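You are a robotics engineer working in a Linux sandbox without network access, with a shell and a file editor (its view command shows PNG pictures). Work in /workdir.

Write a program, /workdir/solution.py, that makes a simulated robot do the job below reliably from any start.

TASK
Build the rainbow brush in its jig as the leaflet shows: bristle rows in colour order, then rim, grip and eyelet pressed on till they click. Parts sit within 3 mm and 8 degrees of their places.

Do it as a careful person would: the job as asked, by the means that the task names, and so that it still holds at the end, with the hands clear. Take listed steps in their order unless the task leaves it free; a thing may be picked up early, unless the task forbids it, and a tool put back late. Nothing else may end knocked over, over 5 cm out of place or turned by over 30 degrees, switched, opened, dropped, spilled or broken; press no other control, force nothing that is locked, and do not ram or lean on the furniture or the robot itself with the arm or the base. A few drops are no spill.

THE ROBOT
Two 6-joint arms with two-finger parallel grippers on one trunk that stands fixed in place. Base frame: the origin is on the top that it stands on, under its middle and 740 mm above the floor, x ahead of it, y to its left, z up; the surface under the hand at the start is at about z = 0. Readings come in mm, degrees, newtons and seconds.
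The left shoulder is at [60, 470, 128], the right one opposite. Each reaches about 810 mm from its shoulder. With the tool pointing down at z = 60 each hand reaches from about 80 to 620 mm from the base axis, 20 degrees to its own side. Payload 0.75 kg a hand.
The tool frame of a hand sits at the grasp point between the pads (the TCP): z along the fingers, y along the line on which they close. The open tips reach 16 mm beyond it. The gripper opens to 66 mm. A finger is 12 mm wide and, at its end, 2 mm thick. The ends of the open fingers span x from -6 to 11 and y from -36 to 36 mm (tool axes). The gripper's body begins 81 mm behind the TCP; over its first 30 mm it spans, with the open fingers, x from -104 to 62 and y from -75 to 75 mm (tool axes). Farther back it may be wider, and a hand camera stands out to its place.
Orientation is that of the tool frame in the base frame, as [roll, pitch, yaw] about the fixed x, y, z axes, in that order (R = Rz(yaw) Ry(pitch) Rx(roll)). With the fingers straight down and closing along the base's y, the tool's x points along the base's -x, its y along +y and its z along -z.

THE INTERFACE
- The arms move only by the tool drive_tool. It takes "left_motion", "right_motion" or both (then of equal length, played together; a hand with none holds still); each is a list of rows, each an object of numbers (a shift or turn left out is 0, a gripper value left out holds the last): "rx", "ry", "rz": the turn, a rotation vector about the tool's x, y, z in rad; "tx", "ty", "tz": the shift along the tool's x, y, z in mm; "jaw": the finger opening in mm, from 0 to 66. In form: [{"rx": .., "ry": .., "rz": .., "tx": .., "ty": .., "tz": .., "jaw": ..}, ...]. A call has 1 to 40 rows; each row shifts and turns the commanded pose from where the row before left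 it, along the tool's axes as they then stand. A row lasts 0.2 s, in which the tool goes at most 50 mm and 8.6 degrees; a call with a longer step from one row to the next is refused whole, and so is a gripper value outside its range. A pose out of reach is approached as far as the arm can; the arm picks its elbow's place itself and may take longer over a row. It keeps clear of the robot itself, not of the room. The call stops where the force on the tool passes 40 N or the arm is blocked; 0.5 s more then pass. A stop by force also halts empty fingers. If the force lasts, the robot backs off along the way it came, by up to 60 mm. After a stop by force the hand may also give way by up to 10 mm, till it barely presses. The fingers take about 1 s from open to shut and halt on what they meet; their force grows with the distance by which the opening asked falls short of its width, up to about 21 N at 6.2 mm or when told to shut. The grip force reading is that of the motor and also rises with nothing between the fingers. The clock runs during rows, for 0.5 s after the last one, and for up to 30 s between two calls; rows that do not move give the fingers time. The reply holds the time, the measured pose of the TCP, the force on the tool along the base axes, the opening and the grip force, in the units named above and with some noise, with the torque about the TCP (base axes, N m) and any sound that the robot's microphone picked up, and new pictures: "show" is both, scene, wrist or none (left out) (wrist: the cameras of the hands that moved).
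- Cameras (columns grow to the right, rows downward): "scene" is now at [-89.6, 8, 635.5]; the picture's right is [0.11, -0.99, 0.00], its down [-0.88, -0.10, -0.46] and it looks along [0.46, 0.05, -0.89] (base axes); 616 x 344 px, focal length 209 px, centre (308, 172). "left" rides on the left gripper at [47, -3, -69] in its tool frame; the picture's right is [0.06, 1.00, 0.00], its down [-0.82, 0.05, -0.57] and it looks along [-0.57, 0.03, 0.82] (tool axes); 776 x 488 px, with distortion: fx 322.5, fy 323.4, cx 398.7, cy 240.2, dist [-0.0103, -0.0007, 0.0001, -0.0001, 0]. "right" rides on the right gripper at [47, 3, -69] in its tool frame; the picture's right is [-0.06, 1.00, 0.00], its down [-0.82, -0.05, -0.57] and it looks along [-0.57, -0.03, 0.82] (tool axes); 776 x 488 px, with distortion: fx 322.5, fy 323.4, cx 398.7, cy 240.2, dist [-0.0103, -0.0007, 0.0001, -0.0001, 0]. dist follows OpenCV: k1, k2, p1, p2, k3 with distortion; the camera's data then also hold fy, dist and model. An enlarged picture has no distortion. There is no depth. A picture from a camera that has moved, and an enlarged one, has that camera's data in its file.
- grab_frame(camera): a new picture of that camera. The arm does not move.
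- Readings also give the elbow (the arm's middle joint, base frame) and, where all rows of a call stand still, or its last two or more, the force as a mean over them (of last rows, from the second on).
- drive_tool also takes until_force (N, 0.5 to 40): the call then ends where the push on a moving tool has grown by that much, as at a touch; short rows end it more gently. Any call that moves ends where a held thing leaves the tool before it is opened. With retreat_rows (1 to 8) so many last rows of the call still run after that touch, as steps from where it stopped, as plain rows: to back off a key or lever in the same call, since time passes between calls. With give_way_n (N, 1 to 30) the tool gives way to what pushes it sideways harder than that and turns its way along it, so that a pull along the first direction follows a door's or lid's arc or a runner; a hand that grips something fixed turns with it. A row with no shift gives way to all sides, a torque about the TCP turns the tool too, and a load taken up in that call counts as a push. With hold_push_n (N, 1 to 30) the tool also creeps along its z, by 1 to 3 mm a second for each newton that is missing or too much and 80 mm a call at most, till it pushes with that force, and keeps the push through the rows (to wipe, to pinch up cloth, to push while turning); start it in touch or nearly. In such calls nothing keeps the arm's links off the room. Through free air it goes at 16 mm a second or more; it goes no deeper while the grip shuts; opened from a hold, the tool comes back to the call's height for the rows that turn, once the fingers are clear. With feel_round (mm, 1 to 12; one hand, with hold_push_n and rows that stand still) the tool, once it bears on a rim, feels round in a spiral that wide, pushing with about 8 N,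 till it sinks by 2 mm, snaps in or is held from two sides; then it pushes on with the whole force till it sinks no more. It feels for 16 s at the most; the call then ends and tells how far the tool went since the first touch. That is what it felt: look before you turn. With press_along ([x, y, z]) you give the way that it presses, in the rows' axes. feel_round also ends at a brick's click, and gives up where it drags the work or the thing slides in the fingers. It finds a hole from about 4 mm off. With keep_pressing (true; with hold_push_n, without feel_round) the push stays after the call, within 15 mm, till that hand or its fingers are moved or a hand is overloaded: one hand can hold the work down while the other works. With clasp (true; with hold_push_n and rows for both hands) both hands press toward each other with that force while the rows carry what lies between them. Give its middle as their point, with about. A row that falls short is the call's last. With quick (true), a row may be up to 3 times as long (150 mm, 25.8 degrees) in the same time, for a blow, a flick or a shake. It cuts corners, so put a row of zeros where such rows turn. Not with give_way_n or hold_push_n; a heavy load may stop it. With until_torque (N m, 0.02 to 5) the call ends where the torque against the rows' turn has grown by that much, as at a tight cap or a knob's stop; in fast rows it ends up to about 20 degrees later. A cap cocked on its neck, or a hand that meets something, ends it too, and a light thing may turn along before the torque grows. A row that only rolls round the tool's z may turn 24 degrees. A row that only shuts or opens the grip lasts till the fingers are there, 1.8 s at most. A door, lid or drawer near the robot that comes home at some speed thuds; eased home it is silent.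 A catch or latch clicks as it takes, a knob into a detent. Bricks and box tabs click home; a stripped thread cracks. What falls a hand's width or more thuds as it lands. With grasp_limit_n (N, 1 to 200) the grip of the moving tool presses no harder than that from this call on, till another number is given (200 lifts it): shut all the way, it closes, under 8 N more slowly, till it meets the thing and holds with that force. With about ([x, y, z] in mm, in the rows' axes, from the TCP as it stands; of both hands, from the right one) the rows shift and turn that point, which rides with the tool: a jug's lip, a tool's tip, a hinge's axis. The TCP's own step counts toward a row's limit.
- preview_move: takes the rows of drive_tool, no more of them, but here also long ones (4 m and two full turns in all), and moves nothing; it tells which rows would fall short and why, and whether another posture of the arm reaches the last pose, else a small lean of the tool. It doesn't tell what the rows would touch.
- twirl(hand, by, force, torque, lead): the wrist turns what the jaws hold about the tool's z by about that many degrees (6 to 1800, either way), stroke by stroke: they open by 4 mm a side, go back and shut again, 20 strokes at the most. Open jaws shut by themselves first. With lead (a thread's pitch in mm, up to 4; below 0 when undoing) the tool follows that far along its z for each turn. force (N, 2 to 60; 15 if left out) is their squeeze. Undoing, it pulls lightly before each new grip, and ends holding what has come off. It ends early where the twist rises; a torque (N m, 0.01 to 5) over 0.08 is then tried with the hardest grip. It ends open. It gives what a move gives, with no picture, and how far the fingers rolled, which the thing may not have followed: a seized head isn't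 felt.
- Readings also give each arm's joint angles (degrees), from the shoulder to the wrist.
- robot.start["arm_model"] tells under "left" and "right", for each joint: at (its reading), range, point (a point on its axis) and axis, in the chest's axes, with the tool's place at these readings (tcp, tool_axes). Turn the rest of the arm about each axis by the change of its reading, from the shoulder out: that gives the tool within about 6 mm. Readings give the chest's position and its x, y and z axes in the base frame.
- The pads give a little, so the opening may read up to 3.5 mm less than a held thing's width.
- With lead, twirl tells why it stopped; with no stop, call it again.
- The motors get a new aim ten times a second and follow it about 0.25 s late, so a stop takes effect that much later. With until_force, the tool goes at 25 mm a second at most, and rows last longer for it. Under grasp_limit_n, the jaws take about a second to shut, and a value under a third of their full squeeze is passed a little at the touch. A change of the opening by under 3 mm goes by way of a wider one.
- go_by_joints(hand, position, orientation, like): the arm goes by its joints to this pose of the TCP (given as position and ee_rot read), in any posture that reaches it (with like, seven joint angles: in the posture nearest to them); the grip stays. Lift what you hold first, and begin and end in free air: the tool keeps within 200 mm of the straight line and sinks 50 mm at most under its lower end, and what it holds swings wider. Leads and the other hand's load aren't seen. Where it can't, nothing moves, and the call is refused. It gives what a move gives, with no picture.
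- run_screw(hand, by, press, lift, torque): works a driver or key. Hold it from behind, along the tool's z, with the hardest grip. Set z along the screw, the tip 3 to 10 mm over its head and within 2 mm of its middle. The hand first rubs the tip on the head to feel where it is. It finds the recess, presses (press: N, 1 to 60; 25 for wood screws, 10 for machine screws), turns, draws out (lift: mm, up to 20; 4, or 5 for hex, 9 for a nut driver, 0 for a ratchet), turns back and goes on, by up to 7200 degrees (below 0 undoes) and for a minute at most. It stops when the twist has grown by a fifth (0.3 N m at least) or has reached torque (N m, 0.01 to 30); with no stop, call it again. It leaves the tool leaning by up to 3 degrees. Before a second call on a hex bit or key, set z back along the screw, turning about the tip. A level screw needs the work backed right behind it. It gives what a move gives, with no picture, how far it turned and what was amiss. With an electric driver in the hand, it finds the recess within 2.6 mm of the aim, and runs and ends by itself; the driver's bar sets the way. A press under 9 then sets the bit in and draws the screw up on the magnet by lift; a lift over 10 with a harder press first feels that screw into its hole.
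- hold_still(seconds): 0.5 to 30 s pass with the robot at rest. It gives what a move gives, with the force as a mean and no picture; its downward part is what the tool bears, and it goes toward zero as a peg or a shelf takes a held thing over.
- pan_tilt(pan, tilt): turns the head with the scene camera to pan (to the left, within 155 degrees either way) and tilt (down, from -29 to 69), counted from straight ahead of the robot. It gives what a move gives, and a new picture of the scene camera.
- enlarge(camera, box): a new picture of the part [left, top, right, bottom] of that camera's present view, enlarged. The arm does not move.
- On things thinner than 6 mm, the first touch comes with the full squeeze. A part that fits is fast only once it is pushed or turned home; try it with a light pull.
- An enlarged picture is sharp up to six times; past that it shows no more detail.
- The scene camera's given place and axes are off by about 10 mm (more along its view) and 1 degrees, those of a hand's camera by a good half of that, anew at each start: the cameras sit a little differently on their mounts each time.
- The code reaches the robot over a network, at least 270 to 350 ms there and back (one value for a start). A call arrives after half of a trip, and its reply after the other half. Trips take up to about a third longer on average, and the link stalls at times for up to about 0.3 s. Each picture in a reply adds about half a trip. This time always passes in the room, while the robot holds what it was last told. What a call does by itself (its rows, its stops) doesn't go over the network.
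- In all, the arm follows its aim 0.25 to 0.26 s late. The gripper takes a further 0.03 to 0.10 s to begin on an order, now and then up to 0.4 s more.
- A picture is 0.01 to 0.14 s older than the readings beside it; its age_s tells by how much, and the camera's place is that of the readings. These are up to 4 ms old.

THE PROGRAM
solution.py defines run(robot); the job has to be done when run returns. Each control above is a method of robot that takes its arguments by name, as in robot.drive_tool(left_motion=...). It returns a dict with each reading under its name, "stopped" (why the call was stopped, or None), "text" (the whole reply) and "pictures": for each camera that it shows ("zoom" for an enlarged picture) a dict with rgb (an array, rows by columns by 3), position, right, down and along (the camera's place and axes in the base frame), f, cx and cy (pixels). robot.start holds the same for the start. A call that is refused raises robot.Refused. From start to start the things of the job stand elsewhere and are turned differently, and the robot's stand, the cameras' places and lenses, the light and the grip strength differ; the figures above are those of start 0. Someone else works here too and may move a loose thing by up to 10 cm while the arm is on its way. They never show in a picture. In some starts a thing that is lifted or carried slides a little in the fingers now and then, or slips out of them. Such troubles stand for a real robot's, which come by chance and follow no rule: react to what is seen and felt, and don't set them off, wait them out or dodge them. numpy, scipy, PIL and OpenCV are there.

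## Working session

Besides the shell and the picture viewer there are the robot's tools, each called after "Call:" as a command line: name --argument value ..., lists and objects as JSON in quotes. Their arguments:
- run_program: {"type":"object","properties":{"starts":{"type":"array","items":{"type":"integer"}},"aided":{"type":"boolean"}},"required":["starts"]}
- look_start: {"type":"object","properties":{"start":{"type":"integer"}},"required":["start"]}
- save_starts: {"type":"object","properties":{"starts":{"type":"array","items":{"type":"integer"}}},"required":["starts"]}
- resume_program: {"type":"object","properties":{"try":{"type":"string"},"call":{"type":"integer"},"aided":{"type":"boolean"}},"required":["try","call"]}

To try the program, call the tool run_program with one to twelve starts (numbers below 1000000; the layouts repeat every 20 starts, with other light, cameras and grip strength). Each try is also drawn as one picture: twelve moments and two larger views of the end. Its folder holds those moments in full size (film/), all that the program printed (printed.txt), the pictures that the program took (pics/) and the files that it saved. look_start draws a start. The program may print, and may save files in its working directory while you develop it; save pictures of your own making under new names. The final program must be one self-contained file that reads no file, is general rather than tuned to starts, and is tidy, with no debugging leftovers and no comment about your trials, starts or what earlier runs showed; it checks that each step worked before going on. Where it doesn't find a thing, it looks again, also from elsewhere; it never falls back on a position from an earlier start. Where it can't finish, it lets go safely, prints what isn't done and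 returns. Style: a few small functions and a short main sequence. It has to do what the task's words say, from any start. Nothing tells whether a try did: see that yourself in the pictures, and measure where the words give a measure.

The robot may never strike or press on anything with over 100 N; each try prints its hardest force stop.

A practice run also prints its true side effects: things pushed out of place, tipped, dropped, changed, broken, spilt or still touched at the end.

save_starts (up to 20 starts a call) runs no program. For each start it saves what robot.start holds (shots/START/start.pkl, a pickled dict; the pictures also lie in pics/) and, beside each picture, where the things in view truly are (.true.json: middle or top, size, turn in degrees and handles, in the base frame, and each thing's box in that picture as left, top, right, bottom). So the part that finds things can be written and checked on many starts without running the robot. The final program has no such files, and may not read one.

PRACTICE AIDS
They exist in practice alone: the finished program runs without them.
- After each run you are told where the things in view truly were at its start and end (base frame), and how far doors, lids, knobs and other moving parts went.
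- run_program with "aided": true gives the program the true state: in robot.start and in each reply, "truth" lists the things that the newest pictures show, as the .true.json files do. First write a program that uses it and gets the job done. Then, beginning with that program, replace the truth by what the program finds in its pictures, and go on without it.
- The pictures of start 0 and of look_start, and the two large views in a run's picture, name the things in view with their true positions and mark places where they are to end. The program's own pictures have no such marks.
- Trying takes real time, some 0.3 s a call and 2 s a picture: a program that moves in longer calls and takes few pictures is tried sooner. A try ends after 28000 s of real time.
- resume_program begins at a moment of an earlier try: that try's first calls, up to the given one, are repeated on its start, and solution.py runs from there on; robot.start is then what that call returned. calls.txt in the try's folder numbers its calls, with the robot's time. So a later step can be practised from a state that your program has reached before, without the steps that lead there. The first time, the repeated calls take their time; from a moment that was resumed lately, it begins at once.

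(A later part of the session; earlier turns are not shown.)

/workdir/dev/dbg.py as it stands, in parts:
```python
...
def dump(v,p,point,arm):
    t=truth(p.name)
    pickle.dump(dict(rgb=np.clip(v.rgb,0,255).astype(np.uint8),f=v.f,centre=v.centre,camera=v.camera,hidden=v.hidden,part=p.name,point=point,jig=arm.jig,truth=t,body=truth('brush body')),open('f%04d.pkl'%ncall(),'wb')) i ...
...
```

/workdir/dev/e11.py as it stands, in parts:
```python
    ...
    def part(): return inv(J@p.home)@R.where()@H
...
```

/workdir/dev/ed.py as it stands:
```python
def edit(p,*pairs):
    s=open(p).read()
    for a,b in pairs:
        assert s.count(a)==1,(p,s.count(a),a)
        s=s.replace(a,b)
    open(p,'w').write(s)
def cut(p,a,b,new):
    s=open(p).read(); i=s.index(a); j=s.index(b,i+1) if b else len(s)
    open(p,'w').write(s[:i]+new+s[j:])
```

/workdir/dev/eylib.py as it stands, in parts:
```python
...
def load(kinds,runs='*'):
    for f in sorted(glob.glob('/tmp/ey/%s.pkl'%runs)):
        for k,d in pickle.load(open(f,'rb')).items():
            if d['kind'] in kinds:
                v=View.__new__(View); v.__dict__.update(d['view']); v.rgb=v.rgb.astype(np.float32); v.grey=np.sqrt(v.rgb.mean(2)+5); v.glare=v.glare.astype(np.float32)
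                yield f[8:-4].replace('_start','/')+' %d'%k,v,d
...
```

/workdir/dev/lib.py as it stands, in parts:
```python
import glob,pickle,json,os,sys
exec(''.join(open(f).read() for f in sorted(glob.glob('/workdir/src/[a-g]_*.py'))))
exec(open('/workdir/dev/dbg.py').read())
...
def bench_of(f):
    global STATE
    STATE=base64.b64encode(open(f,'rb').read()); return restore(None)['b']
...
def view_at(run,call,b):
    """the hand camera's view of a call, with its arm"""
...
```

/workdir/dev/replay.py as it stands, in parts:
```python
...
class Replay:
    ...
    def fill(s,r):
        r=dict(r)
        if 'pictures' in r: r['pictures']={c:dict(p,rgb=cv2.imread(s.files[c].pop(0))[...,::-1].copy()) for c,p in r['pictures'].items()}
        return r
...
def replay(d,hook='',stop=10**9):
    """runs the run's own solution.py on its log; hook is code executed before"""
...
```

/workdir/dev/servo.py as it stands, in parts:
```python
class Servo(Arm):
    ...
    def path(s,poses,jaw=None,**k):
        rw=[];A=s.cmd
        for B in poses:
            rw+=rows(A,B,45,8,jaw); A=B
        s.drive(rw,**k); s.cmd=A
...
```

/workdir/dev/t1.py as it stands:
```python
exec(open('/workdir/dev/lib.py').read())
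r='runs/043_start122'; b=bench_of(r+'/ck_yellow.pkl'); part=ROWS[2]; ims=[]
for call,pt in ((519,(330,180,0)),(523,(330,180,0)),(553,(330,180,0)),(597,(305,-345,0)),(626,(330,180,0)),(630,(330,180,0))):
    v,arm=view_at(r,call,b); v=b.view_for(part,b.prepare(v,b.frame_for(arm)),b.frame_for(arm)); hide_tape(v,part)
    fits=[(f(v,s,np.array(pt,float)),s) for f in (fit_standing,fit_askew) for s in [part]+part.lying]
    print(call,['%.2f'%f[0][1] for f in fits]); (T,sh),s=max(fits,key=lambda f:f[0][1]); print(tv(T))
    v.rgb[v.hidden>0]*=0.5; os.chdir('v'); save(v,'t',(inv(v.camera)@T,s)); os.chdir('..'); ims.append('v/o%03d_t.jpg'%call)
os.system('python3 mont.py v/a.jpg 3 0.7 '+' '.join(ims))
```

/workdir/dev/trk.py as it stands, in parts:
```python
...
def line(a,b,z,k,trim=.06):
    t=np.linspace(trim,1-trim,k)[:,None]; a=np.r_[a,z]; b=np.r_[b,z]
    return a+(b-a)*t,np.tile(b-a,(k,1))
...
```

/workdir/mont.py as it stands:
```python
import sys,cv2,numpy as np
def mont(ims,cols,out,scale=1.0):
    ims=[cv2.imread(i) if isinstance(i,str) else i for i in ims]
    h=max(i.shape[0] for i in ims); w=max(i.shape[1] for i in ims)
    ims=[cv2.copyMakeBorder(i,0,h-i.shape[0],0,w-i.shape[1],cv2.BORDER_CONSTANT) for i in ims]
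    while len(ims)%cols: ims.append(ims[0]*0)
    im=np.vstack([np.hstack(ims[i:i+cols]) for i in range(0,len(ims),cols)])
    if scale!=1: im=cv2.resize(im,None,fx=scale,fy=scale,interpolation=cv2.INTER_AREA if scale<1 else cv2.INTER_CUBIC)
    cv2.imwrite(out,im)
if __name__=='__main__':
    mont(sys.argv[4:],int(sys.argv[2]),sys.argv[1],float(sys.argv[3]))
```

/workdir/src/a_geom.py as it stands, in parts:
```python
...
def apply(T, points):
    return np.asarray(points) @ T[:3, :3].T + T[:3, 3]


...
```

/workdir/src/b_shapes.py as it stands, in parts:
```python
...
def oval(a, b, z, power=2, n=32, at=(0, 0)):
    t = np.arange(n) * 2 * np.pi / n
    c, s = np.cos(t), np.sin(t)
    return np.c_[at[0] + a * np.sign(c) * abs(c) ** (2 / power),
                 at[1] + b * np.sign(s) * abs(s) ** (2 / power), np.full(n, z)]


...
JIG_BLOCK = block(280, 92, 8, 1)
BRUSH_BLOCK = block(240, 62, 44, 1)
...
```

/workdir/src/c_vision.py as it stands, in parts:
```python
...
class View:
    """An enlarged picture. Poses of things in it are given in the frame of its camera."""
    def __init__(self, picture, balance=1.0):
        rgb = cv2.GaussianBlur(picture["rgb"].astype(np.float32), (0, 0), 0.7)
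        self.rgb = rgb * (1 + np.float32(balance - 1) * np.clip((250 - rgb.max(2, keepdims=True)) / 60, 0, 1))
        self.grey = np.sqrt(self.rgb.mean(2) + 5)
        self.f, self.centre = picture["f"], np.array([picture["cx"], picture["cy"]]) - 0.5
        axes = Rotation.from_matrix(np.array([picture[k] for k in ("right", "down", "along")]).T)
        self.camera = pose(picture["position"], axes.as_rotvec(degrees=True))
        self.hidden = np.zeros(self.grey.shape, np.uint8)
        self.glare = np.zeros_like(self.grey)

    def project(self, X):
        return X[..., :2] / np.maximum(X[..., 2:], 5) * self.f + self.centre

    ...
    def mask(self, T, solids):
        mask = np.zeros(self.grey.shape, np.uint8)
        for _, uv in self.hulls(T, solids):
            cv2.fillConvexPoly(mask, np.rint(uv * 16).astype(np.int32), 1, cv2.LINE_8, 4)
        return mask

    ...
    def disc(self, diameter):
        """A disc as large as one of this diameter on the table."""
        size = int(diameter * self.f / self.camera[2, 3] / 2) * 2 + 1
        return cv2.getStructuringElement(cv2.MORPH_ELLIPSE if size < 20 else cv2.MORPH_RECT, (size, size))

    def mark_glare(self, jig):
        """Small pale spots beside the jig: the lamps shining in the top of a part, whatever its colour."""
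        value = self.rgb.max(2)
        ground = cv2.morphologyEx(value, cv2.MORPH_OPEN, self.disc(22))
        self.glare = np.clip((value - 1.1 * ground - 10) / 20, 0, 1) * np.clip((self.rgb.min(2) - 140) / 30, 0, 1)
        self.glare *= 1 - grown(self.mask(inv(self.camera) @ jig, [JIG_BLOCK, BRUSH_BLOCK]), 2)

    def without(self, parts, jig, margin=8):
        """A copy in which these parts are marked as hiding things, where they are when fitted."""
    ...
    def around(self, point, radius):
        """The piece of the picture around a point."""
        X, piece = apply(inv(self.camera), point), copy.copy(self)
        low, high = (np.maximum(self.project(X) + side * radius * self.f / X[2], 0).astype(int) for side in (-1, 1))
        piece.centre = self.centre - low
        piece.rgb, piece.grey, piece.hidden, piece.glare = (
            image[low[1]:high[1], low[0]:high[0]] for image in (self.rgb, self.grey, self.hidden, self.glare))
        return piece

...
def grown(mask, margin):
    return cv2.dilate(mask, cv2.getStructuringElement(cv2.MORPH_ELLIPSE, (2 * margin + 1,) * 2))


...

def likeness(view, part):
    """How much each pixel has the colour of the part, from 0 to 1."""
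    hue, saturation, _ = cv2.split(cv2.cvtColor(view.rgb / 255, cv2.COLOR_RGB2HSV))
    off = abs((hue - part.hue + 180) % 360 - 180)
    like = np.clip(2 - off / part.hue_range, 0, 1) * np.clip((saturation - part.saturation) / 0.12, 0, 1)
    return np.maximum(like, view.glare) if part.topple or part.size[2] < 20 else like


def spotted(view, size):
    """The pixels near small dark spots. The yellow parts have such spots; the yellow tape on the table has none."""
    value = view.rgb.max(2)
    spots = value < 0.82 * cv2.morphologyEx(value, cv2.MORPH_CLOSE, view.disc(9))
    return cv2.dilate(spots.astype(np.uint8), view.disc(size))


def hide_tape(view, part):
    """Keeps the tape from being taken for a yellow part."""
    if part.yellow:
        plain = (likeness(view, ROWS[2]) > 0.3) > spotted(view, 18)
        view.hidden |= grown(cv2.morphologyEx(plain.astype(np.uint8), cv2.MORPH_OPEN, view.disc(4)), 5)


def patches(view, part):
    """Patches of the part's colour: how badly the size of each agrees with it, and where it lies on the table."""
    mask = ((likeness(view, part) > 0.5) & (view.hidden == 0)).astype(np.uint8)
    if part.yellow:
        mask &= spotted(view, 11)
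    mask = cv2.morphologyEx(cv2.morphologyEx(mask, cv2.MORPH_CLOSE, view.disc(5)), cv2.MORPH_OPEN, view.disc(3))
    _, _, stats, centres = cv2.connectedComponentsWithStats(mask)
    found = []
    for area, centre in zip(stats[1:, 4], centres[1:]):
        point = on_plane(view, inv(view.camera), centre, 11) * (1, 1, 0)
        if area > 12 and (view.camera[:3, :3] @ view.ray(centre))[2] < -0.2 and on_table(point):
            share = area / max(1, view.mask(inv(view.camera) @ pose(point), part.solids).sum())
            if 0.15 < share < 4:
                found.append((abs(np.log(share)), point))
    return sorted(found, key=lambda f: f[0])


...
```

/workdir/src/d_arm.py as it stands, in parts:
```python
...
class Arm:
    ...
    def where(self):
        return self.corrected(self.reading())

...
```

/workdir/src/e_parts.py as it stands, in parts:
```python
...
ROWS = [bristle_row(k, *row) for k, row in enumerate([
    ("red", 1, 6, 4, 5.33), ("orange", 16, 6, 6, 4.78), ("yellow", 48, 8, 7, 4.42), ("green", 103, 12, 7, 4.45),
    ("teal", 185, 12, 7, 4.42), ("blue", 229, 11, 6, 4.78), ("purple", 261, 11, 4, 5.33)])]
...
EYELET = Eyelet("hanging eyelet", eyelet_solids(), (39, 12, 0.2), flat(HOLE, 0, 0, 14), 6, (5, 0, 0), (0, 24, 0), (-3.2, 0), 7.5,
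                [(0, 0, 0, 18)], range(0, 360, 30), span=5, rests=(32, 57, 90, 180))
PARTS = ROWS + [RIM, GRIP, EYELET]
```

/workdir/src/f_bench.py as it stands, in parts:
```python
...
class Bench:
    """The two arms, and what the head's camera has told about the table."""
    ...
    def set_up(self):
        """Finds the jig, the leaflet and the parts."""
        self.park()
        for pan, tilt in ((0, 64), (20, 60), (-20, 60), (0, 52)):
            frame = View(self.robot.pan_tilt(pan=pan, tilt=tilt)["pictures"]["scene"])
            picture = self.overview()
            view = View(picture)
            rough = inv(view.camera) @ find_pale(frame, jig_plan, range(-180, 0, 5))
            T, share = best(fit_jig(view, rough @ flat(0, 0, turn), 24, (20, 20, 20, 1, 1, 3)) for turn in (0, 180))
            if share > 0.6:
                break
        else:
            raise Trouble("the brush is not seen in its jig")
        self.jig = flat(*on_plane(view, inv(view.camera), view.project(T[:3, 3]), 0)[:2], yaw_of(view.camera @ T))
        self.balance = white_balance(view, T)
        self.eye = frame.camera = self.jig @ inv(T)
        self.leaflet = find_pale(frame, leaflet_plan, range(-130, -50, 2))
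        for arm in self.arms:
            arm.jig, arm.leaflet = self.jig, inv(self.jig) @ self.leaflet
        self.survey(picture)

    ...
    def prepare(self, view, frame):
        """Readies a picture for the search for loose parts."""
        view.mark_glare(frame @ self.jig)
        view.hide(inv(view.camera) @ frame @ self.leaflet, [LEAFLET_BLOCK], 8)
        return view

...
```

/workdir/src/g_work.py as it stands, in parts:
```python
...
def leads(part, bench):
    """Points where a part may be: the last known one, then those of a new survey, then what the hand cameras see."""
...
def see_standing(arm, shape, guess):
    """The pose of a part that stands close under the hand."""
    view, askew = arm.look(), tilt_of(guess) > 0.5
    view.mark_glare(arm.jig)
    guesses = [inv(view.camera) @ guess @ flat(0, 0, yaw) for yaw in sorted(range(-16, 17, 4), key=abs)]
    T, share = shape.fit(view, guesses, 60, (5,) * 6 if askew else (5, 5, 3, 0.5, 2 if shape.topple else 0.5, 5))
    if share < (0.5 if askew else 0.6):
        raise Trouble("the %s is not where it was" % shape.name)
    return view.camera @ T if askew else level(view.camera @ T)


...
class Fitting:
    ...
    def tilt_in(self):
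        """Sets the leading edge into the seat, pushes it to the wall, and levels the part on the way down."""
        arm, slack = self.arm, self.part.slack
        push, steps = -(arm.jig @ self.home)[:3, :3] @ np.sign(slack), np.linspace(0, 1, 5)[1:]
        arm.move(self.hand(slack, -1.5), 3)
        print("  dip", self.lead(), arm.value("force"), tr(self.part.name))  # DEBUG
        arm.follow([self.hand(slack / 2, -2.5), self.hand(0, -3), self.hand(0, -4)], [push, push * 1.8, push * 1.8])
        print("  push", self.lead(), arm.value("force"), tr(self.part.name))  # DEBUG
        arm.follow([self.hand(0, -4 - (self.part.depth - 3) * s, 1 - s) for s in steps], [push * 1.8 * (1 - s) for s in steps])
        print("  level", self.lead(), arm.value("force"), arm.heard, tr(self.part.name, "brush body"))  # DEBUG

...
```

View /workdir/v/a.jpg

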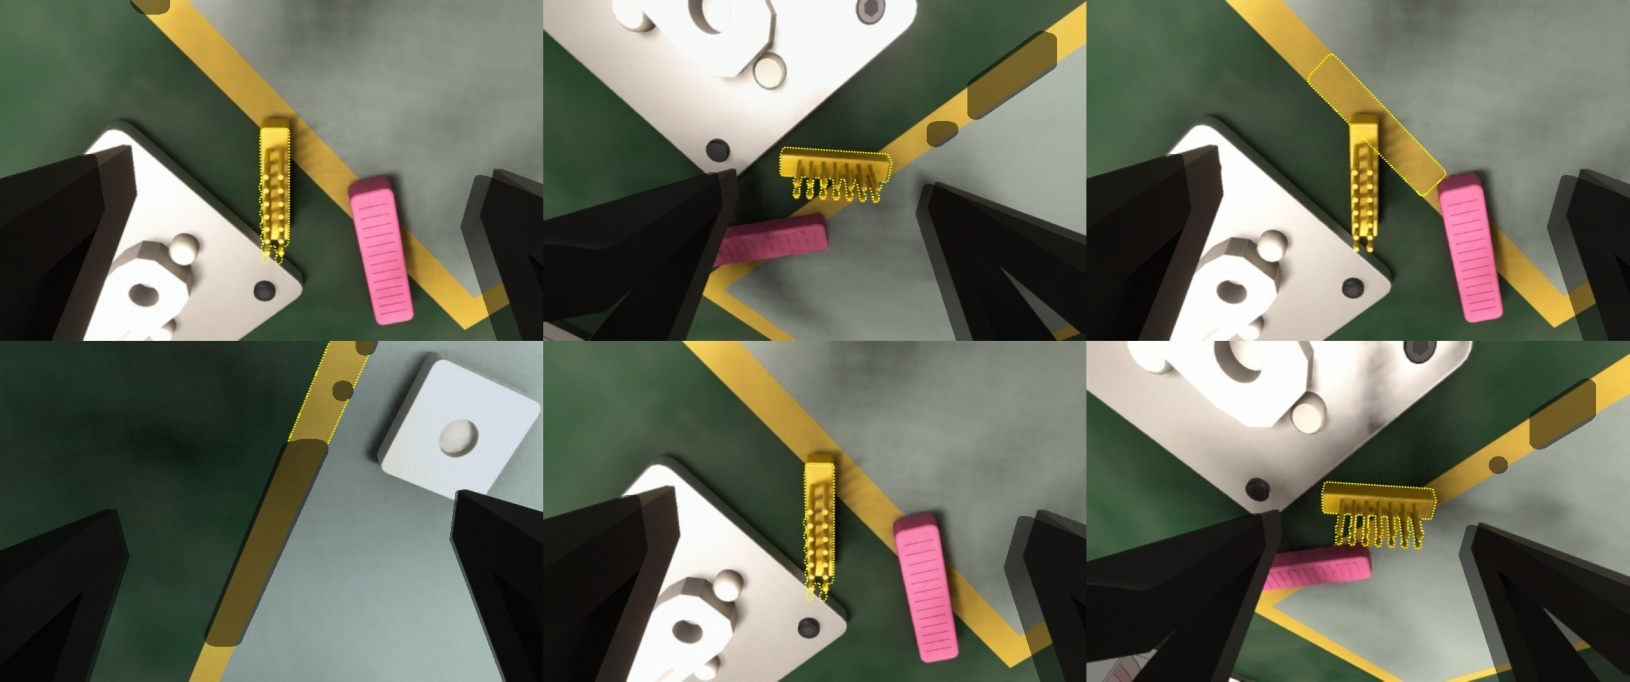

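```bash
cd /workdir && python3 - <<'E'
exec(open('dev/ed.py').read())
cut('src/c_vision.py','def likeness(view, part):','def patches(','''def likeness(view, part):
    """How much each pixel has the colour of the part, from 0 to 1; less than that on the tape."""
    hue, saturation, _ = cv2.split(cv2.cvtColor(view.rgb / 255, cv2.COLOR_RGB2HSV))
    off = abs((hue - part.hue + 180) % 360 - 180)
    like = np.clip(2 - off / part.hue_range, 0, 1) * np.clip((saturation - part.saturation) / 0.12, 0, 1)
    like = np.where(view.tape * part.yellow, np.float32(-0.1), like)
    return np.maximum(like, view.glare) if not part.yellow and (part.topple or part.size[2] < 20) else like


def tape(view, margin):
    """The yellow tape on the table. Unlike the yellow parts it has no small dark spots."""
    value, yellow = view.rgb.max(2), (likeness(view, ROWS[2]) > 0.3).astype(np.uint8)
    spots = cv2.morphologyEx(yellow, cv2.MORPH_CLOSE, view.disc(5))
    spots &= value < 0.82 * cv2.morphologyEx(value * yellow, cv2.MORPH_CLOSE, view.disc(9))
    return grown(yellow, 2) > cv2.dilate(cv2.morphologyEx(spots, cv2.MORPH_OPEN, np.ones((2, 2))), view.disc(2 * margin))


''')
edit('src/c_vision.py',
('''        self.glare = np.zeros_like(self.grey)
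''','''        self.glare = self.tape = np.zeros_like(self.grey)
'''),
('''piece.hidden, piece.glare = (''','''piece.hidden, piece.glare, piece.tape = ('''),
('''self.hidden, self.glare))''','''self.hidden, self.glare, self.tape))'''),
('''    if part.yellow:
        mask &= spotted(view, 11)
''',''))
E
sed -i 's/hide_tape(v,part)/v.tape=tape(v,8)/; s/v.rgb\[v.hidden>0\]\*=0.5/v.rgb[v.tape]*=0.5/' dev/t1.py; python3 dev/t1.py
```

```text
519 ['0.68', '0.49', '0.27', '0.19']
[331.2 170.3  -3.8   0.    0.   50.5]
523 ['0.84', '0.12', '0.88', '0.10']
[321.4 177.8  -3.9  -2.2   1.   50.6]
553 ['0.70', '0.43', '0.26', '0.12']
[331.1 170.6  -3.    0.    0.   50.4]
597 ['0.15', '0.05', '0.09', '0.18']
[ 278.7 -343.2   -5.    21.3  -18.5  -84.2]
626 ['0.71', '0.45', '0.27', '0.11']
[330.7 170.6  -2.5   0.    0.   50.5]
630 ['0.85', '0.17', '0.33', '0.13']
[319.5 179.5  -5.    0.    0.   51.1]
```

View /workdir/v/a.jpg

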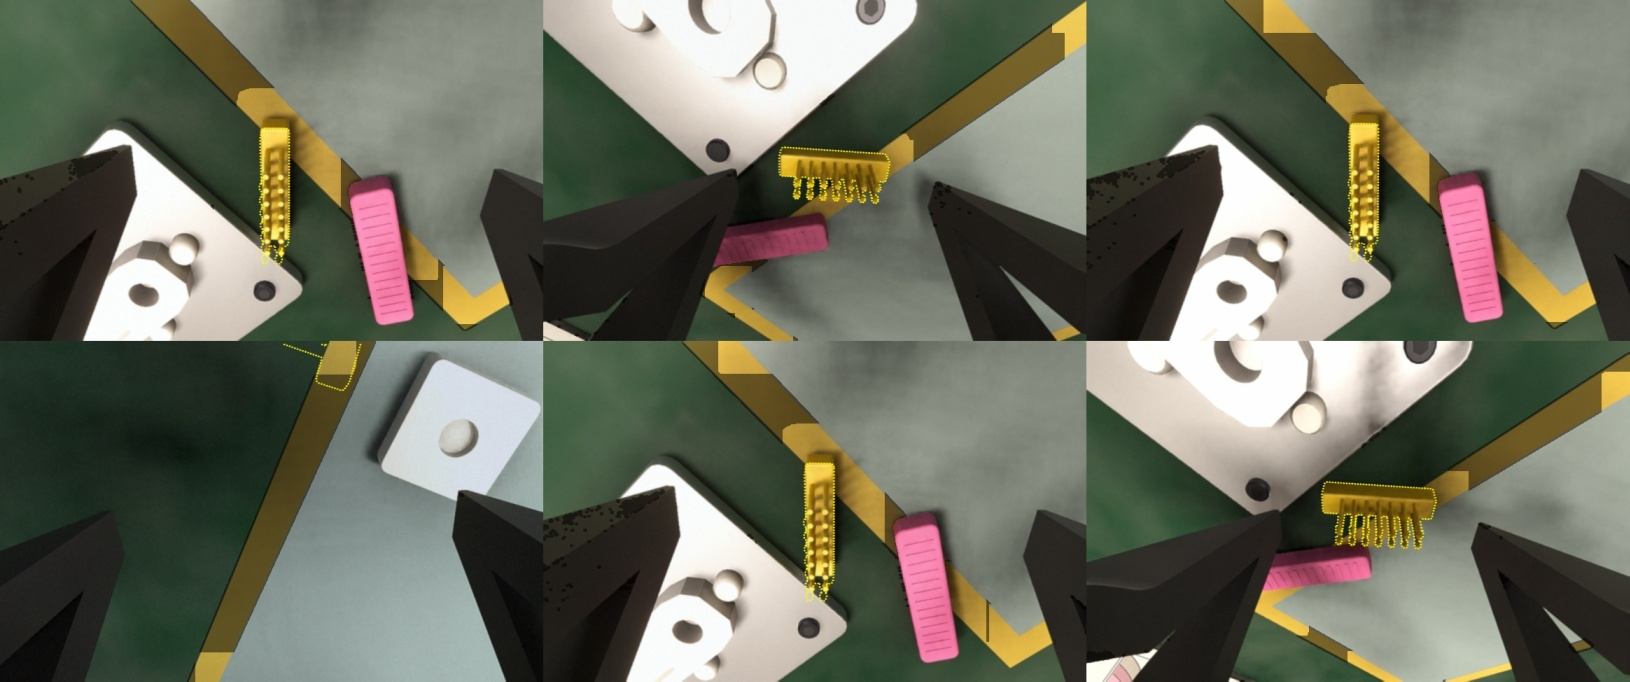

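```bash
cd /workdir && cat dev/replay.py; ls runs | wc -l; ls dev; ls runs/041_start103/pics | head -20
```

```text
# exec after lib: a robot that replays the log of a run
class Done(Exception): pass
class Replay:
    class Refused(Exception): pass
    def __init__(s,d,stop=10**9):
        s.L=pickle.load(open(d+'/log.pkl','rb')); s.k=0; s.stop=stop
        s.files={c:sorted(glob.glob(d+'/pics/*_%s.png'%c)) for c in('zoom','scene','left','right')}
        s.start=s.fill(s.L[0][2])
    def fill(s,r):
        r=dict(r)
        if 'pictures' in r: r['pictures']={c:dict(p,rgb=cv2.imread(s.files[c].pop(0))[...,::-1].copy()) for c,p in r['pictures'].items()}
        return r
    def __getattr__(s,n):
        def g(**k):
            s.k+=1
            if s.k>=min(len(s.L),s.stop+1): raise Done()
            assert s.L[s.k][0]==n,(s.k,n,s.L[s.k][0])
            return s.fill(s.L[s.k][2])
        return g
def replay(d,hook='',stop=10**9):
    """runs the run's own solution.py on its log; hook is code executed before"""
    g={'__name__':'x'}; d=os.path.abspath(d); exec(open(d+'/solution.py').read(),g); exec(hook,g)
    os.makedirs('/tmp/rp',exist_ok=True); old=os.getcwd(); os.chdir('/tmp/rp')
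    try: g['run'](Replay(d,stop))
    except Done: pass
    finally: os.chdir(old)
    return g
110
an1.py
an10.py
an11.py
an12.py
an13.py
an14.py
an15.py
an16.py
an17.py
an18.py
an19.py
an2.py
an20.py
an21.py
an3.py
an4.py
an5.py
an6.py
an7.py
an8.py
an9.py
base.py
cal1.pkl
cal1.py
cal2.pkl
cal2.py
cal3.py
calls.py
col.py
crop.py
dbg.py
drop.py
e1.py
e10.py
e11.py
e12.py
e13.py
e14.py
e15.py
e16.py
e17.py
e18.py
e19.py
e2.py
e20.py
e21.py
e22.py
e23.py
e24.py
e25.py
e26.py
e3.py
e4.py
e5.py
e6.py
e7.py
e8.py
e9.py
ed.py
eylib.py
fin.py
held.py
hist.py
kin.py
lib.py
m26.py
moved.py
pitch.py
prt.py
replay.py
servo.py
slide.py
sv.py
sv2.py
t1.py
trk.py
vis.py
x_common.py
000_left.json
000_left.png
000_right.json
000_right.png
000_scene.json
000_scene.png
004_scene.json
004_scene.png
005_zoom.json
005_zoom.png
006_zoom.json
006_zoom.png
007_zoom.json
007_zoom.png
008_zoom.json
008_zoom.png
009_zoom.json
009_zoom.png
010_zoom.json
010_zoom.png
```

```bash
cd /workdir && python3 - <<'E'
exec(open('dev/ed.py').read())
edit('src/c_vision.py',
('''if not part.yellow and (part.topple or part.size[2] < 20) else like''','''if part.topple or part.size[2] < 20 else like'''),
('''    def mark_glare(self, jig):
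        """Small pale spots beside the jig: the lamps shining in the top of a part, whatever its colour."""
        value = self.rgb.max(2)
        ground = cv2.morphologyEx(value, cv2.MORPH_OPEN, self.disc(22))
        self.glare = np.clip((value - 1.1 * ground - 10) / 20, 0, 1) * np.clip((self.rgb.min(2) - 140) / 30, 0, 1)
        self.glare *= 1 - grown(self.mask(inv(self.camera) @ jig, [JIG_BLOCK, BRUSH_BLOCK]), 2)

''',''),
('''def tape(view, margin):
    """The yellow tape on the table. Unlike the yellow parts it has no small dark spots."""
    value, yellow = view.rgb.max(2), (likeness(view, ROWS[2]) > 0.3).astype(np.uint8)
    spots = cv2.morphologyEx(yellow, cv2.MORPH_CLOSE, view.disc(5))
    spots &= value < 0.82 * cv2.morphologyEx(value * yellow, cv2.MORPH_CLOSE, view.disc(9))
    return grown(yellow, 2) > cv2.dilate(cv2.morphologyEx(spots, cv2.MORPH_OPEN, np.ones((2, 2))), view.disc(2 * margin))
''','''def mark_glare(view, jig):
    """Small pale spots beside the jig: the lamps shining in the top of a part, whatever its colour."""
    value = view.rgb.max(2)
    ground = cv2.morphologyEx(value, cv2.MORPH_OPEN, view.disc(22))
    view.glare = np.clip((value - 1.1 * ground - 10) / 20, 0, 1) * np.clip((view.rgb.min(2) - 140) / 30, 0, 1)
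    view.glare *= 1 - grown(view.mask(inv(view.camera) @ jig, [JIG_BLOCK, BRUSH_BLOCK]), 2)


def mark_tape(view):
    """The yellow tape on the table. Unlike the yellow parts it has no small dark spots."""
    value, yellow = view.rgb.max(2), (np.maximum(likeness(view, ROWS[2]), likeness(view, EYELET)) > 0.3).astype(np.uint8)
    spots = cv2.morphologyEx(yellow, cv2.MORPH_CLOSE, view.disc(5))
    spots &= value < 0.82 * cv2.morphologyEx(value * yellow, cv2.MORPH_CLOSE, view.disc(9))
    view.tape = grown(yellow, 2) > cv2.dilate(cv2.morphologyEx(spots, cv2.MORPH_OPEN, np.ones((2, 2))), view.disc(15))
'''))
edit('src/f_bench.py',('''        view.mark_glare(frame @ self.jig)
''','''        mark_tape(view)
        mark_glare(view, frame @ self.jig)
'''))
edit('src/g_work.py',('''    view.mark_glare(arm.jig)
''','''    mark_tape(view)
    mark_glare(view, arm.jig)
'''))
E
cat > dev/sv3.py <<'E'
# offline first survey on saved runs: rank of the right lead for each part
import sys
src=sys.argv[1]
s=open('/workdir/dev/lib.py').read().replace('/workdir/src','/workdir/'+src); exec(s); exec(open('/workdir/dev/replay.py').read())
_p=print; print=lambda *a,**k:0
Bench.park=lambda *a,**k:0
for d in sys.argv[2:]:
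    R=Replay(d)
    while R.L[R.k+1][0]!='pan_tilt': R.k+=1; R.fill(R.L[R.k][2])
    b=Bench(R); b.set_up(); T={t['name']:t for n,k,r in R.L[:R.k+1] for t in r.get('truth') or []}
    out=[]
    for p in PARTS:
        if p.name not in T: out.append(p.name[:6]+':?'); continue
        c=np.array(T[p.name]['centre'][:2])+(b.jig[:2,3]-T['brush body']['centre'][:2]); e=[norm(l[0][:2]-c) for l in b.leads[p]]
        k=[i for i,x in enumerate(e) if x<25]
        if not k or k[0]: out.append('%s:rank %s'%(p.name[:6],k[:1]))
        elif p.hue_range and 30<p.hue<60: sc=[l[1] for l,x in zip(b.leads[p],e) if x>=25]; out.append('%s %.2f/%.2f e%.0f n%d'%(p.name[:3],b.leads[p][0][1],max(sc+[-1]),e[0],len(e)))
    _p(d[5:],out,flush=True)
E
R="runs/041_* runs/043_* runs/040_start10[0259]"; python3 dev/sv3.py old/src_ctx6 $R > /tmp/a.txt & python3 dev/sv3.py src $R > /tmp/b.txt; wait; paste -d' ' /tmp/a.txt <(cut -d' ' -f2- /tmp/b.txt)
```

```text
041_start103 ['yel 0.76/0.20 e3 n5', 'han 0.85/0.65 e1 n10'] ['yel 0.75/-1.00 e2 n1', 'han 0.82/0.62 e1 n4']
041_start106 ['yel 0.53/0.09 e8 n4', 'han 0.81/0.58 e1 n8'] ['yel 0.47/0.03 e2 n2', 'han 0.78/0.60 e1 n3']
041_start107 ['yel 0.90/0.10 e4 n2', 'han 0.94/0.86 e3 n5'] ['yel 0.77/-1.00 e4 n1', 'han 0.94/0.83 e3 n4']
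041_start108 ['yel 0.44/0.32 e3 n3', 'han 0.85/0.48 e1 n5'] ['yel 0.38/0.04 e6 n2', 'han 0.85/0.52 e1 n3']
041_start110 ['yel 0.57/-0.00 e0 n4', 'hangin:rank [2]'] ['yel 0.53/0.03 e0 n3', 'hangin:rank [1]']
041_start111 ['yel 0.37/0.24 e1 n6', 'han 0.74/0.69 e4 n6'] ['yel 0.27/0.20 e4 n3', 'han 0.72/0.69 e4 n4']
041_start112 ['yellow:rank []', 'han 0.85/0.51 e1 n10'] ['yel 0.59/0.03 e8 n2', 'han 0.85/0.47 e1 n5']
041_start113 ['yel 0.68/0.67 e0 n8', 'han 0.79/0.59 e1 n10'] ['yel 0.64/0.31 e1 n2', 'han 0.77/0.60 e1 n7']Traceback (most recent call last):
  File "/workdir/dev/sv3.py", line 14, in <module>
    c=np.array(T[p.name]['centre'][:2])+(b.jig[:2,3]-T['brush body']['centre'][:2]); e=[norm(l[0][:2]-c) for l in b.leads[p]]
                                                     ~^^^^^^^^^^^^^^
KeyError: 'brush body'
Traceback (most recent call last):
  File "/workdir/dev/sv3.py", line 14, in <module>
    c=np.array(T[p.name]['centre'][:2])+(b.jig[:2,3]-T['brush body']['centre'][:2]); e=[norm(l[0][:2]-c) for l in b.leads[p]]
                                                     ~^^^^^^^^^^^^^^
KeyError: 'brush body'
```

```bash
cd /workdir && sed -i "s/for n,k,r in R.L\[:R.k+1\] for t in/for n,k,r in R.L[::-1] for t in/" dev/sv3.py; R="runs/041_start11[4-7] runs/043_* runs/040_start10[0259]"; python3 dev/sv3.py old/src_ctx6 $R > /tmp/a.txt & python3 dev/sv3.py src $R > /tmp/b.txt; wait; paste -d' ' /tmp/a.txt <(cut -d' ' -f2- /tmp/b.txt)
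```

```text
041_start114 ['yel 0.90/0.16 e0 n4', 'han 0.73/0.54 e1 n7'] ['yel 0.91/-0.20 e0 n2', 'han 0.73/0.58 e1 n6']
041_start115 ['yel 0.76/0.26 e1 n5', 'han 0.78/0.60 e3 n10'] ['yel 0.71/0.13 e5 n2', 'han 0.78/0.68 e3 n3']
041_start116 ['yel 0.65/0.29 e3 n5', 'han 0.72/0.66 e2 n10'] ['yel 0.26/0.14 e11 n2', 'han 0.70/0.67 e2 n4']
041_start117 ['yel 0.68/0.21 e0 n4', 'han 0.81/0.58 e0 n10'] ['yel 0.68/0.13 e0 n4', 'han 0.82/0.58 e0 n8']
043_start118 ['yel 0.75/0.15 e3 n5', 'han 0.68/0.48 e6 n10'] ['yel 0.78/0.19 e2 n3', 'han 0.63/0.49 e6 n3']
043_start119 ['yel 0.77/0.04 e2 n2', 'han 0.74/0.70 e4 n7'] ['yel 0.71/-0.04 e4 n2', 'han 0.77/0.68 e4 n5']
043_start120 ['yel 0.92/0.25 e2 n6', 'han 0.75/0.60 e2 n10'] ['yel 0.86/0.14 e2 n2', 'han 0.69/0.59 e2 n7']
043_start121 ['yel 0.92/0.19 e2 n4', 'han 0.72/0.34 e0 n10'] ['yel 0.70/0.03 e13 n2', 'han 0.72/0.67 e0 n4']
043_start122 ['yel 0.66/0.05 e7 n3', 'han 0.71/0.52 e5 n10'] ['yel 0.17/-1.00 e24 n1', 'han 0.69/0.40 e5 n7']
043_start123 ['yel 0.69/0.16 e3 n6', 'han 0.91/0.68 e2 n9'] ['yel 0.70/-1.00 e3 n1', 'han 0.88/0.71 e2 n4']
043_start124 ['yel 0.58/0.13 e4 n4', 'han 0.81/0.71 e2 n8'] ['yel 0.65/0.12 e4 n2', 'han 0.85/0.72 e3 n4']
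043_start127 ['yel 0.97/0.11 e2 n4', 'han 0.84/0.68 e1 n10'] ['yel 0.97/0.05 e2 n2', 'han 0.84/0.70 e1 n3']
040_start100 ['yel 0.55/0.19 e2 n3', 'han 0.68/0.56 e1 n10'] ['yel 0.61/-1.00 e4 n1', 'han 0.66/0.61 e1 n7']
040_start102 ['yel 0.70/0.12 e2 n4', 'han 0.83/0.48 e2 n10'] ['yel 0.69/-1.00 e2 n1', 'han 0.80/0.52 e2 n3']
040_start105 ['yel 0.54/0.48 e5 n4', 'han 0.74/0.50 e3 n5'] ['yel 0.56/-0.04 e4 n2', 'han 0.75/0.46 e3 n3']
040_start109 ['yel 0.65/0.25 e6 n2', 'han 0.68/0.61 e4 n4'] ['yel 0.63/0.21 e6 n2', 'han 0.72/0.28 e3 n2']
```

```bash
cd /workdir && cat > dev/t2.py <<'E'
exec(open('/workdir/dev/lib.py').read()); exec(open('/workdir/dev/replay.py').read())
print=lambda *a,**k:0
Bench.park=lambda *a,**k:0
ims=[]
for d in sys.argv[1:]:
    R=Replay(d)
    while R.L[R.k+1][0]!='pan_tilt': R.k+=1; R.fill(R.L[R.k][2])
    b=Bench(R); got=[]; b.survey=lambda pic: got.append(pic); b.set_up(); T={t['name']:t for n,k,r in R.L[::-1] for t in r.get('truth') or []}
    v=View(got[0],b.balance); v.camera=b.eye; b.prepare(v,np.eye(4))
    c=np.array(T['yellow bristle row']['centre'])+np.r_[b.jig[:2,3]-T['brush body']['centre'][:2],0]
    u,w=v.project(apply(inv(v.camera),c)).astype(int); im=np.clip(v.rgb,0,255).astype(np.uint8); im2=im.copy(); im2[v.tape]=(255,0,255)
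    ims.append(np.vstack([i[max(0,w-45):w+45,u-60:u+60,::-1][:90] for i in (im,im2)]))
sys.path.append('/workdir'); from mont import mont
mont(ims,6,'v/a.jpg',2.6)
E
python3 dev/t2.py runs/041_start116 runs/043_start122 runs/043_start121 runs/041_start111 runs/041_start108 runs/041_start112
```

```text
(no output)
```

View /workdir/v/a.jpg

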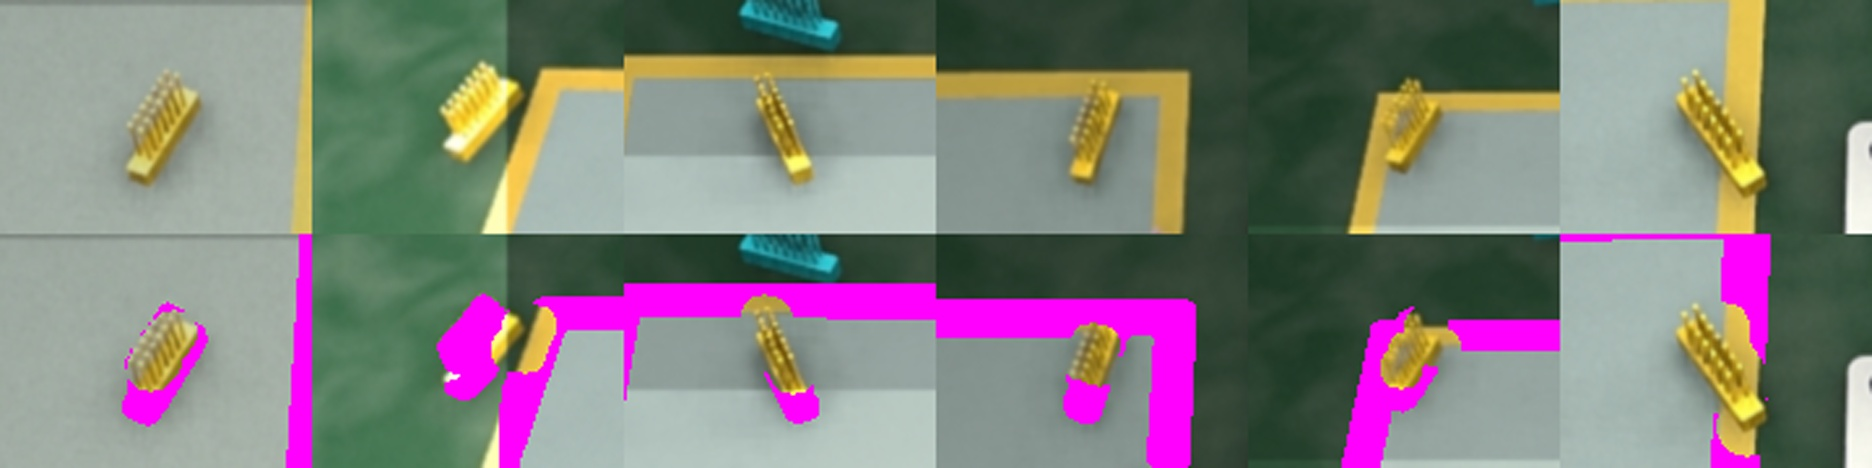

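```bash
cd /workdir && python3 - <<'E'
exec(open('dev/ed.py').read())
cut('src/c_vision.py','def mark_tape(view):','def patches(','''def mark_tape(view):
    """The yellow tape on the table. Unlike the yellow parts it runs on straight, and has no small dark spots."""
    value, yellow = view.rgb.max(2), (likeness(view, ROWS[2]) > 0.2).astype(np.uint8)
    scale = 0.55 * view.camera[2, 3] / view.f
    small = cv2.resize(255 * grown(yellow, 1), None, fx=scale, fy=scale, interpolation=cv2.INTER_AREA)
    ends = np.rint(20 + oval(20, 20, 0, n=72)[:, :2]).astype(int)
    lines = [cv2.line(np.zeros((41, 41), np.uint8), end, 40 - end, 1) for end in ends[:36]]
    straight = np.max([cv2.morphologyEx(small, cv2.MORPH_OPEN, line) for line in lines], 0)
    spots = cv2.morphologyEx(yellow, cv2.MORPH_CLOSE, view.disc(5))
    spots &= value < 0.82 * cv2.morphologyEx(value * yellow, cv2.MORPH_CLOSE, view.disc(9))
    near_spots = cv2.dilate(cv2.morphologyEx(spots, cv2.MORPH_OPEN, np.ones((2, 2))), view.disc(15))
    view.tape = (grown(cv2.resize(straight, yellow.shape[::-1]), 2) > 100) > near_spots


''')
E
time python3 dev/t2.py runs/041_start116 runs/043_start122 runs/043_start121 runs/041_start111 runs/041_start108 runs/041_start112; mv v/a.jpg v/b.jpg; sed -i 's/v.tape=tape(v,8)/pass/' dev/t1.py; python3 dev/t1.py; python3 mont.py v/a.jpg 1 0.9 v/b.jpg v/a.jpg;  python3 dev/sv3.py src runs/041_* > /tmp/a.txt & python3 dev/sv3.py src runs/043_* runs/040_start10[0259] > /tmp/b.txt; wait; cat /tmp/a.txt /tmp/b.txt
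```

```text
519 ['0.68', '0.49', '0.27', '0.13']
[331.2 170.3  -3.8   0.    0.   50.5]
523 ['0.84', '0.12', '0.88', '0.09']
[321.4 177.8  -3.9  -2.2   1.   50.6]
553 ['0.70', '0.46', '0.26', '0.38']
[331.1 170.6  -3.    0.    0.   50.4]
597 ['0.14', '0.05', '0.12', '0.47']
[ 298.1 -312.8   34.8   -1.4    7.1  179.3]
626 ['0.71', '0.45', '0.26', '0.11']
[330.7 170.6  -2.5   0.    0.   50.5]
630 ['0.85', '0.15', '0.34', '0.11']
[319.5 179.5  -5.    0.    0.   51.1]
041_start103 ['yel 0.77/-1.00 e3 n1', 'han 0.87/0.65 e1 n4']
041_start106 ['yel 0.45/0.34 e3 n3', 'han 0.81/0.60 e1 n7']
041_start107 ['yel 0.88/0.06 e4 n2', 'han 0.94/0.81 e3 n6']
041_start108 ['yel 0.40/-0.03 e3 n2', 'han 0.85/0.52 e1 n3']
041_start110 ['yel 0.56/-0.02 e0 n3', 'hangin:rank [1]']
041_start111 ['yellow:rank [1]', 'han 0.72/0.71 e4 n10']
041_start112 ['yel 0.57/0.07 e8 n2', 'han 0.85/0.47 e1 n5']
041_start113 ['yel 0.67/0.42 e0 n3', 'han 0.83/0.58 e1 n8']
041_start114 ['yel 0.88/-0.18 e1 n2', 'han 0.73/0.54 e1 n4']
041_start115 ['yel 0.76/0.13 e1 n2', 'han 0.78/0.60 e3 n4']
041_start116 ['yel 0.65/0.14 e3 n2', 'han 0.69/0.62 e2 n10']
041_start117 ['yel 0.68/-1.00 e0 n1', 'han 0.84/0.58 e0 n8']
043_start118 ['yel 0.80/0.38 e2 n3', 'han 0.56/0.49 e6 n4']
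043_start119 ['yel 0.79/0.02 e2 n2', 'han 0.81/0.61 e4 n6']
043_start120 ['yel 0.92/-0.00 e2 n3', 'han 0.74/0.60 e3 n6']
043_start121 ['yel 0.83/0.01 e2 n2', 'han 0.72/0.66 e0 n4']
043_start122 ['yellow:rank []', 'han 0.71/0.36 e5 n6']
043_start123 ['yel 0.70/-1.00 e3 n1', 'han 0.92/0.67 e2 n4']
043_start124 ['yel 0.58/0.39 e4 n2', 'han 0.85/0.70 e3 n4']
043_start127 ['yel 0.98/0.37 e2 n6', 'han 0.85/0.67 e1 n7']
040_start100 ['yel 0.72/-0.07 e2 n2', 'han 0.68/0.57 e1 n8']
040_start102 ['yel 0.70/0.23 e2 n4', 'han 0.83/0.48 e2 n6']
040_start105 ['yel 0.48/0.03 e5 n3', 'han 0.75/0.50 e3 n4']
040_start109 ['yel 0.63/0.18 e6 n2', 'han 0.71/0.28 e3 n3']
real	0m10.154s
user	0m10.278s
sys	0m0.311s
```

View /workdir/v/a.jpg

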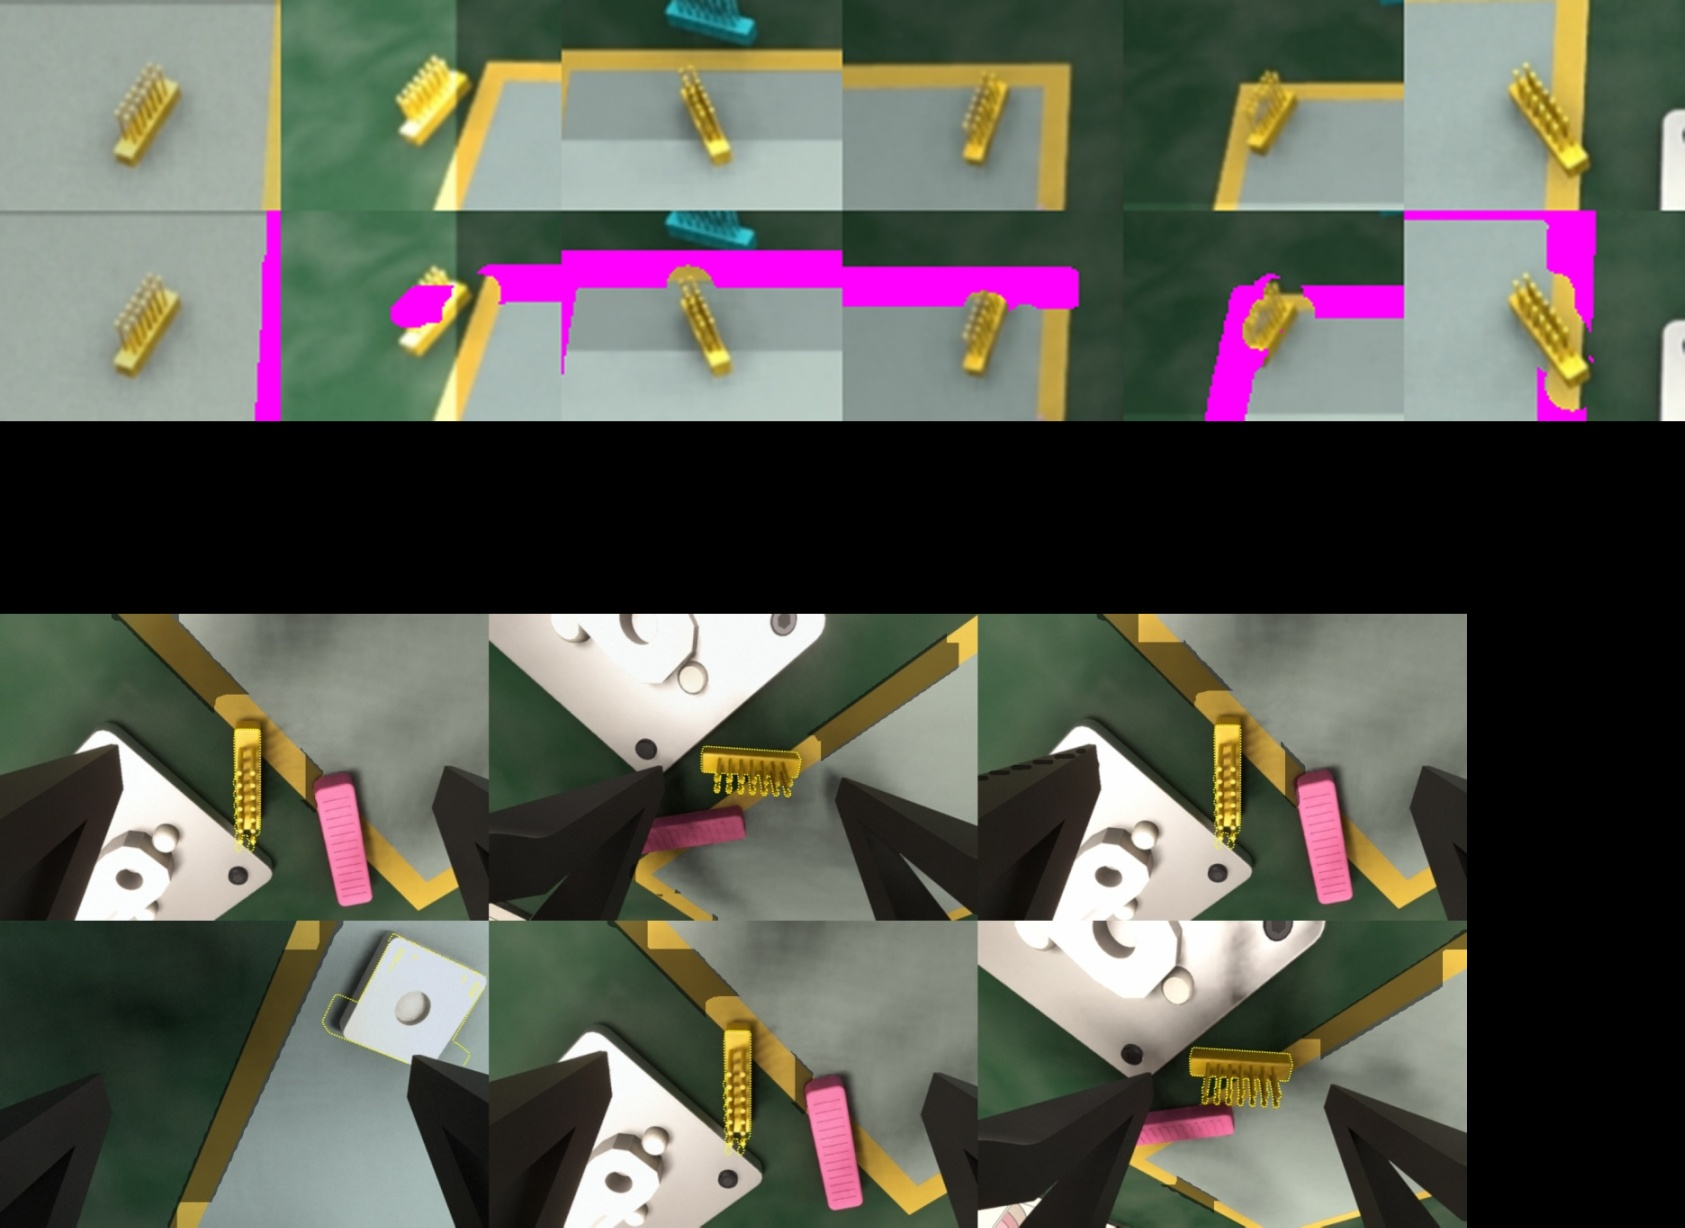

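```bash
cd /workdir && cat > dev/t3.py <<'E'
exec(open('/workdir/dev/lib.py').read()); exec(open('/workdir/dev/replay.py').read())
print=lambda *a,**k:0
Bench.park=lambda *a,**k:0
out=[]
for d in sys.argv[1:]:
    R=Replay(d)
    while R.L[R.k+1][0]!='pan_tilt': R.k+=1; R.fill(R.L[R.k][2])
    b=Bench(R); got=[]; b.survey=lambda pic: got.append(pic); b.set_up(); T={t['name']:t for n,k,r in R.L[::-1] for t in r.get('truth') or []}
    off=np.r_[b.jig[:2,3]-T['brush body']['centre'][:2],0]; b.robot=None; b.arms=[]; del b.survey
    out.append((d[5:],got[0],b.__dict__,{n:np.array(t['centre'])+off for n,t in T.items()}))
pickle.dump(out,open('/tmp/surveys.pkl','wb'))
E
python3 dev/t3.py runs/041_* runs/043_* runs/040_start10[0259]
cat > dev/t2.py <<'E'
exec(open('/workdir/dev/lib.py').read())
S={s[0]:s[1:] for s in pickle.load(open('/tmp/surveys.pkl','rb'))}; ims=[]
def texture(view):
    yellow=(likeness(view, ROWS[2]) > 0.2).astype(np.uint8)
    rgb=np.clip(view.rgb,0,255).astype(np.uint8)
    fine=cv2.absdiff(rgb,cv2.medianBlur(rgb,len(view.disc(5)))).max(2)*yellow
    return cv2.blur(fine.astype(np.float32),view.disc(7).shape)
for d in '041_start116 043_start122 043_start121 041_start111 041_start108 041_start112'.split():
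    pic,bd,T=S[d]; v=View(pic,bd['balance']); v.camera=bd['eye']
    u,w=v.project(apply(inv(v.camera),T['yellow bristle row'])).astype(int); im=np.clip(v.rgb,0,255).astype(np.uint8)
    t=texture(v); im2=cv2.applyColorMap(np.clip(t*16,0,255).astype(np.uint8),cv2.COLORMAP_JET)[...,::-1]; print(len(v.disc(5)),t[w-20:w+20,u-20:u+20].max())
    ims.append(np.vstack([i[max(0,w-45):w+45,u-60:u+60,::-1][:90] for i in (im,im2)]))
sys.path.append('/workdir'); from mont import mont
mont(ims,6,'v/b.jpg',2.6)
r='runs/043_start122'; b=bench_of(r+'/ck_yellow.pkl'); ims=[]
for call in (519,523,597):
    v,arm=view_at(r,call,b); t=texture(v); ims.append(cv2.applyColorMap(np.clip(t*16,0,255).astype(np.uint8),cv2.COLORMAP_JET))
mont(ims,3,'v/c.jpg',0.8); mont(['v/b.jpg','v/c.jpg'],1,'v/a.jpg',0.8)
E
python3 dev/t2.py
```

```text
5 17.88889
5 18.32653
5 25.506172
5 15.918367
5 17.489796
7 32.444443
```

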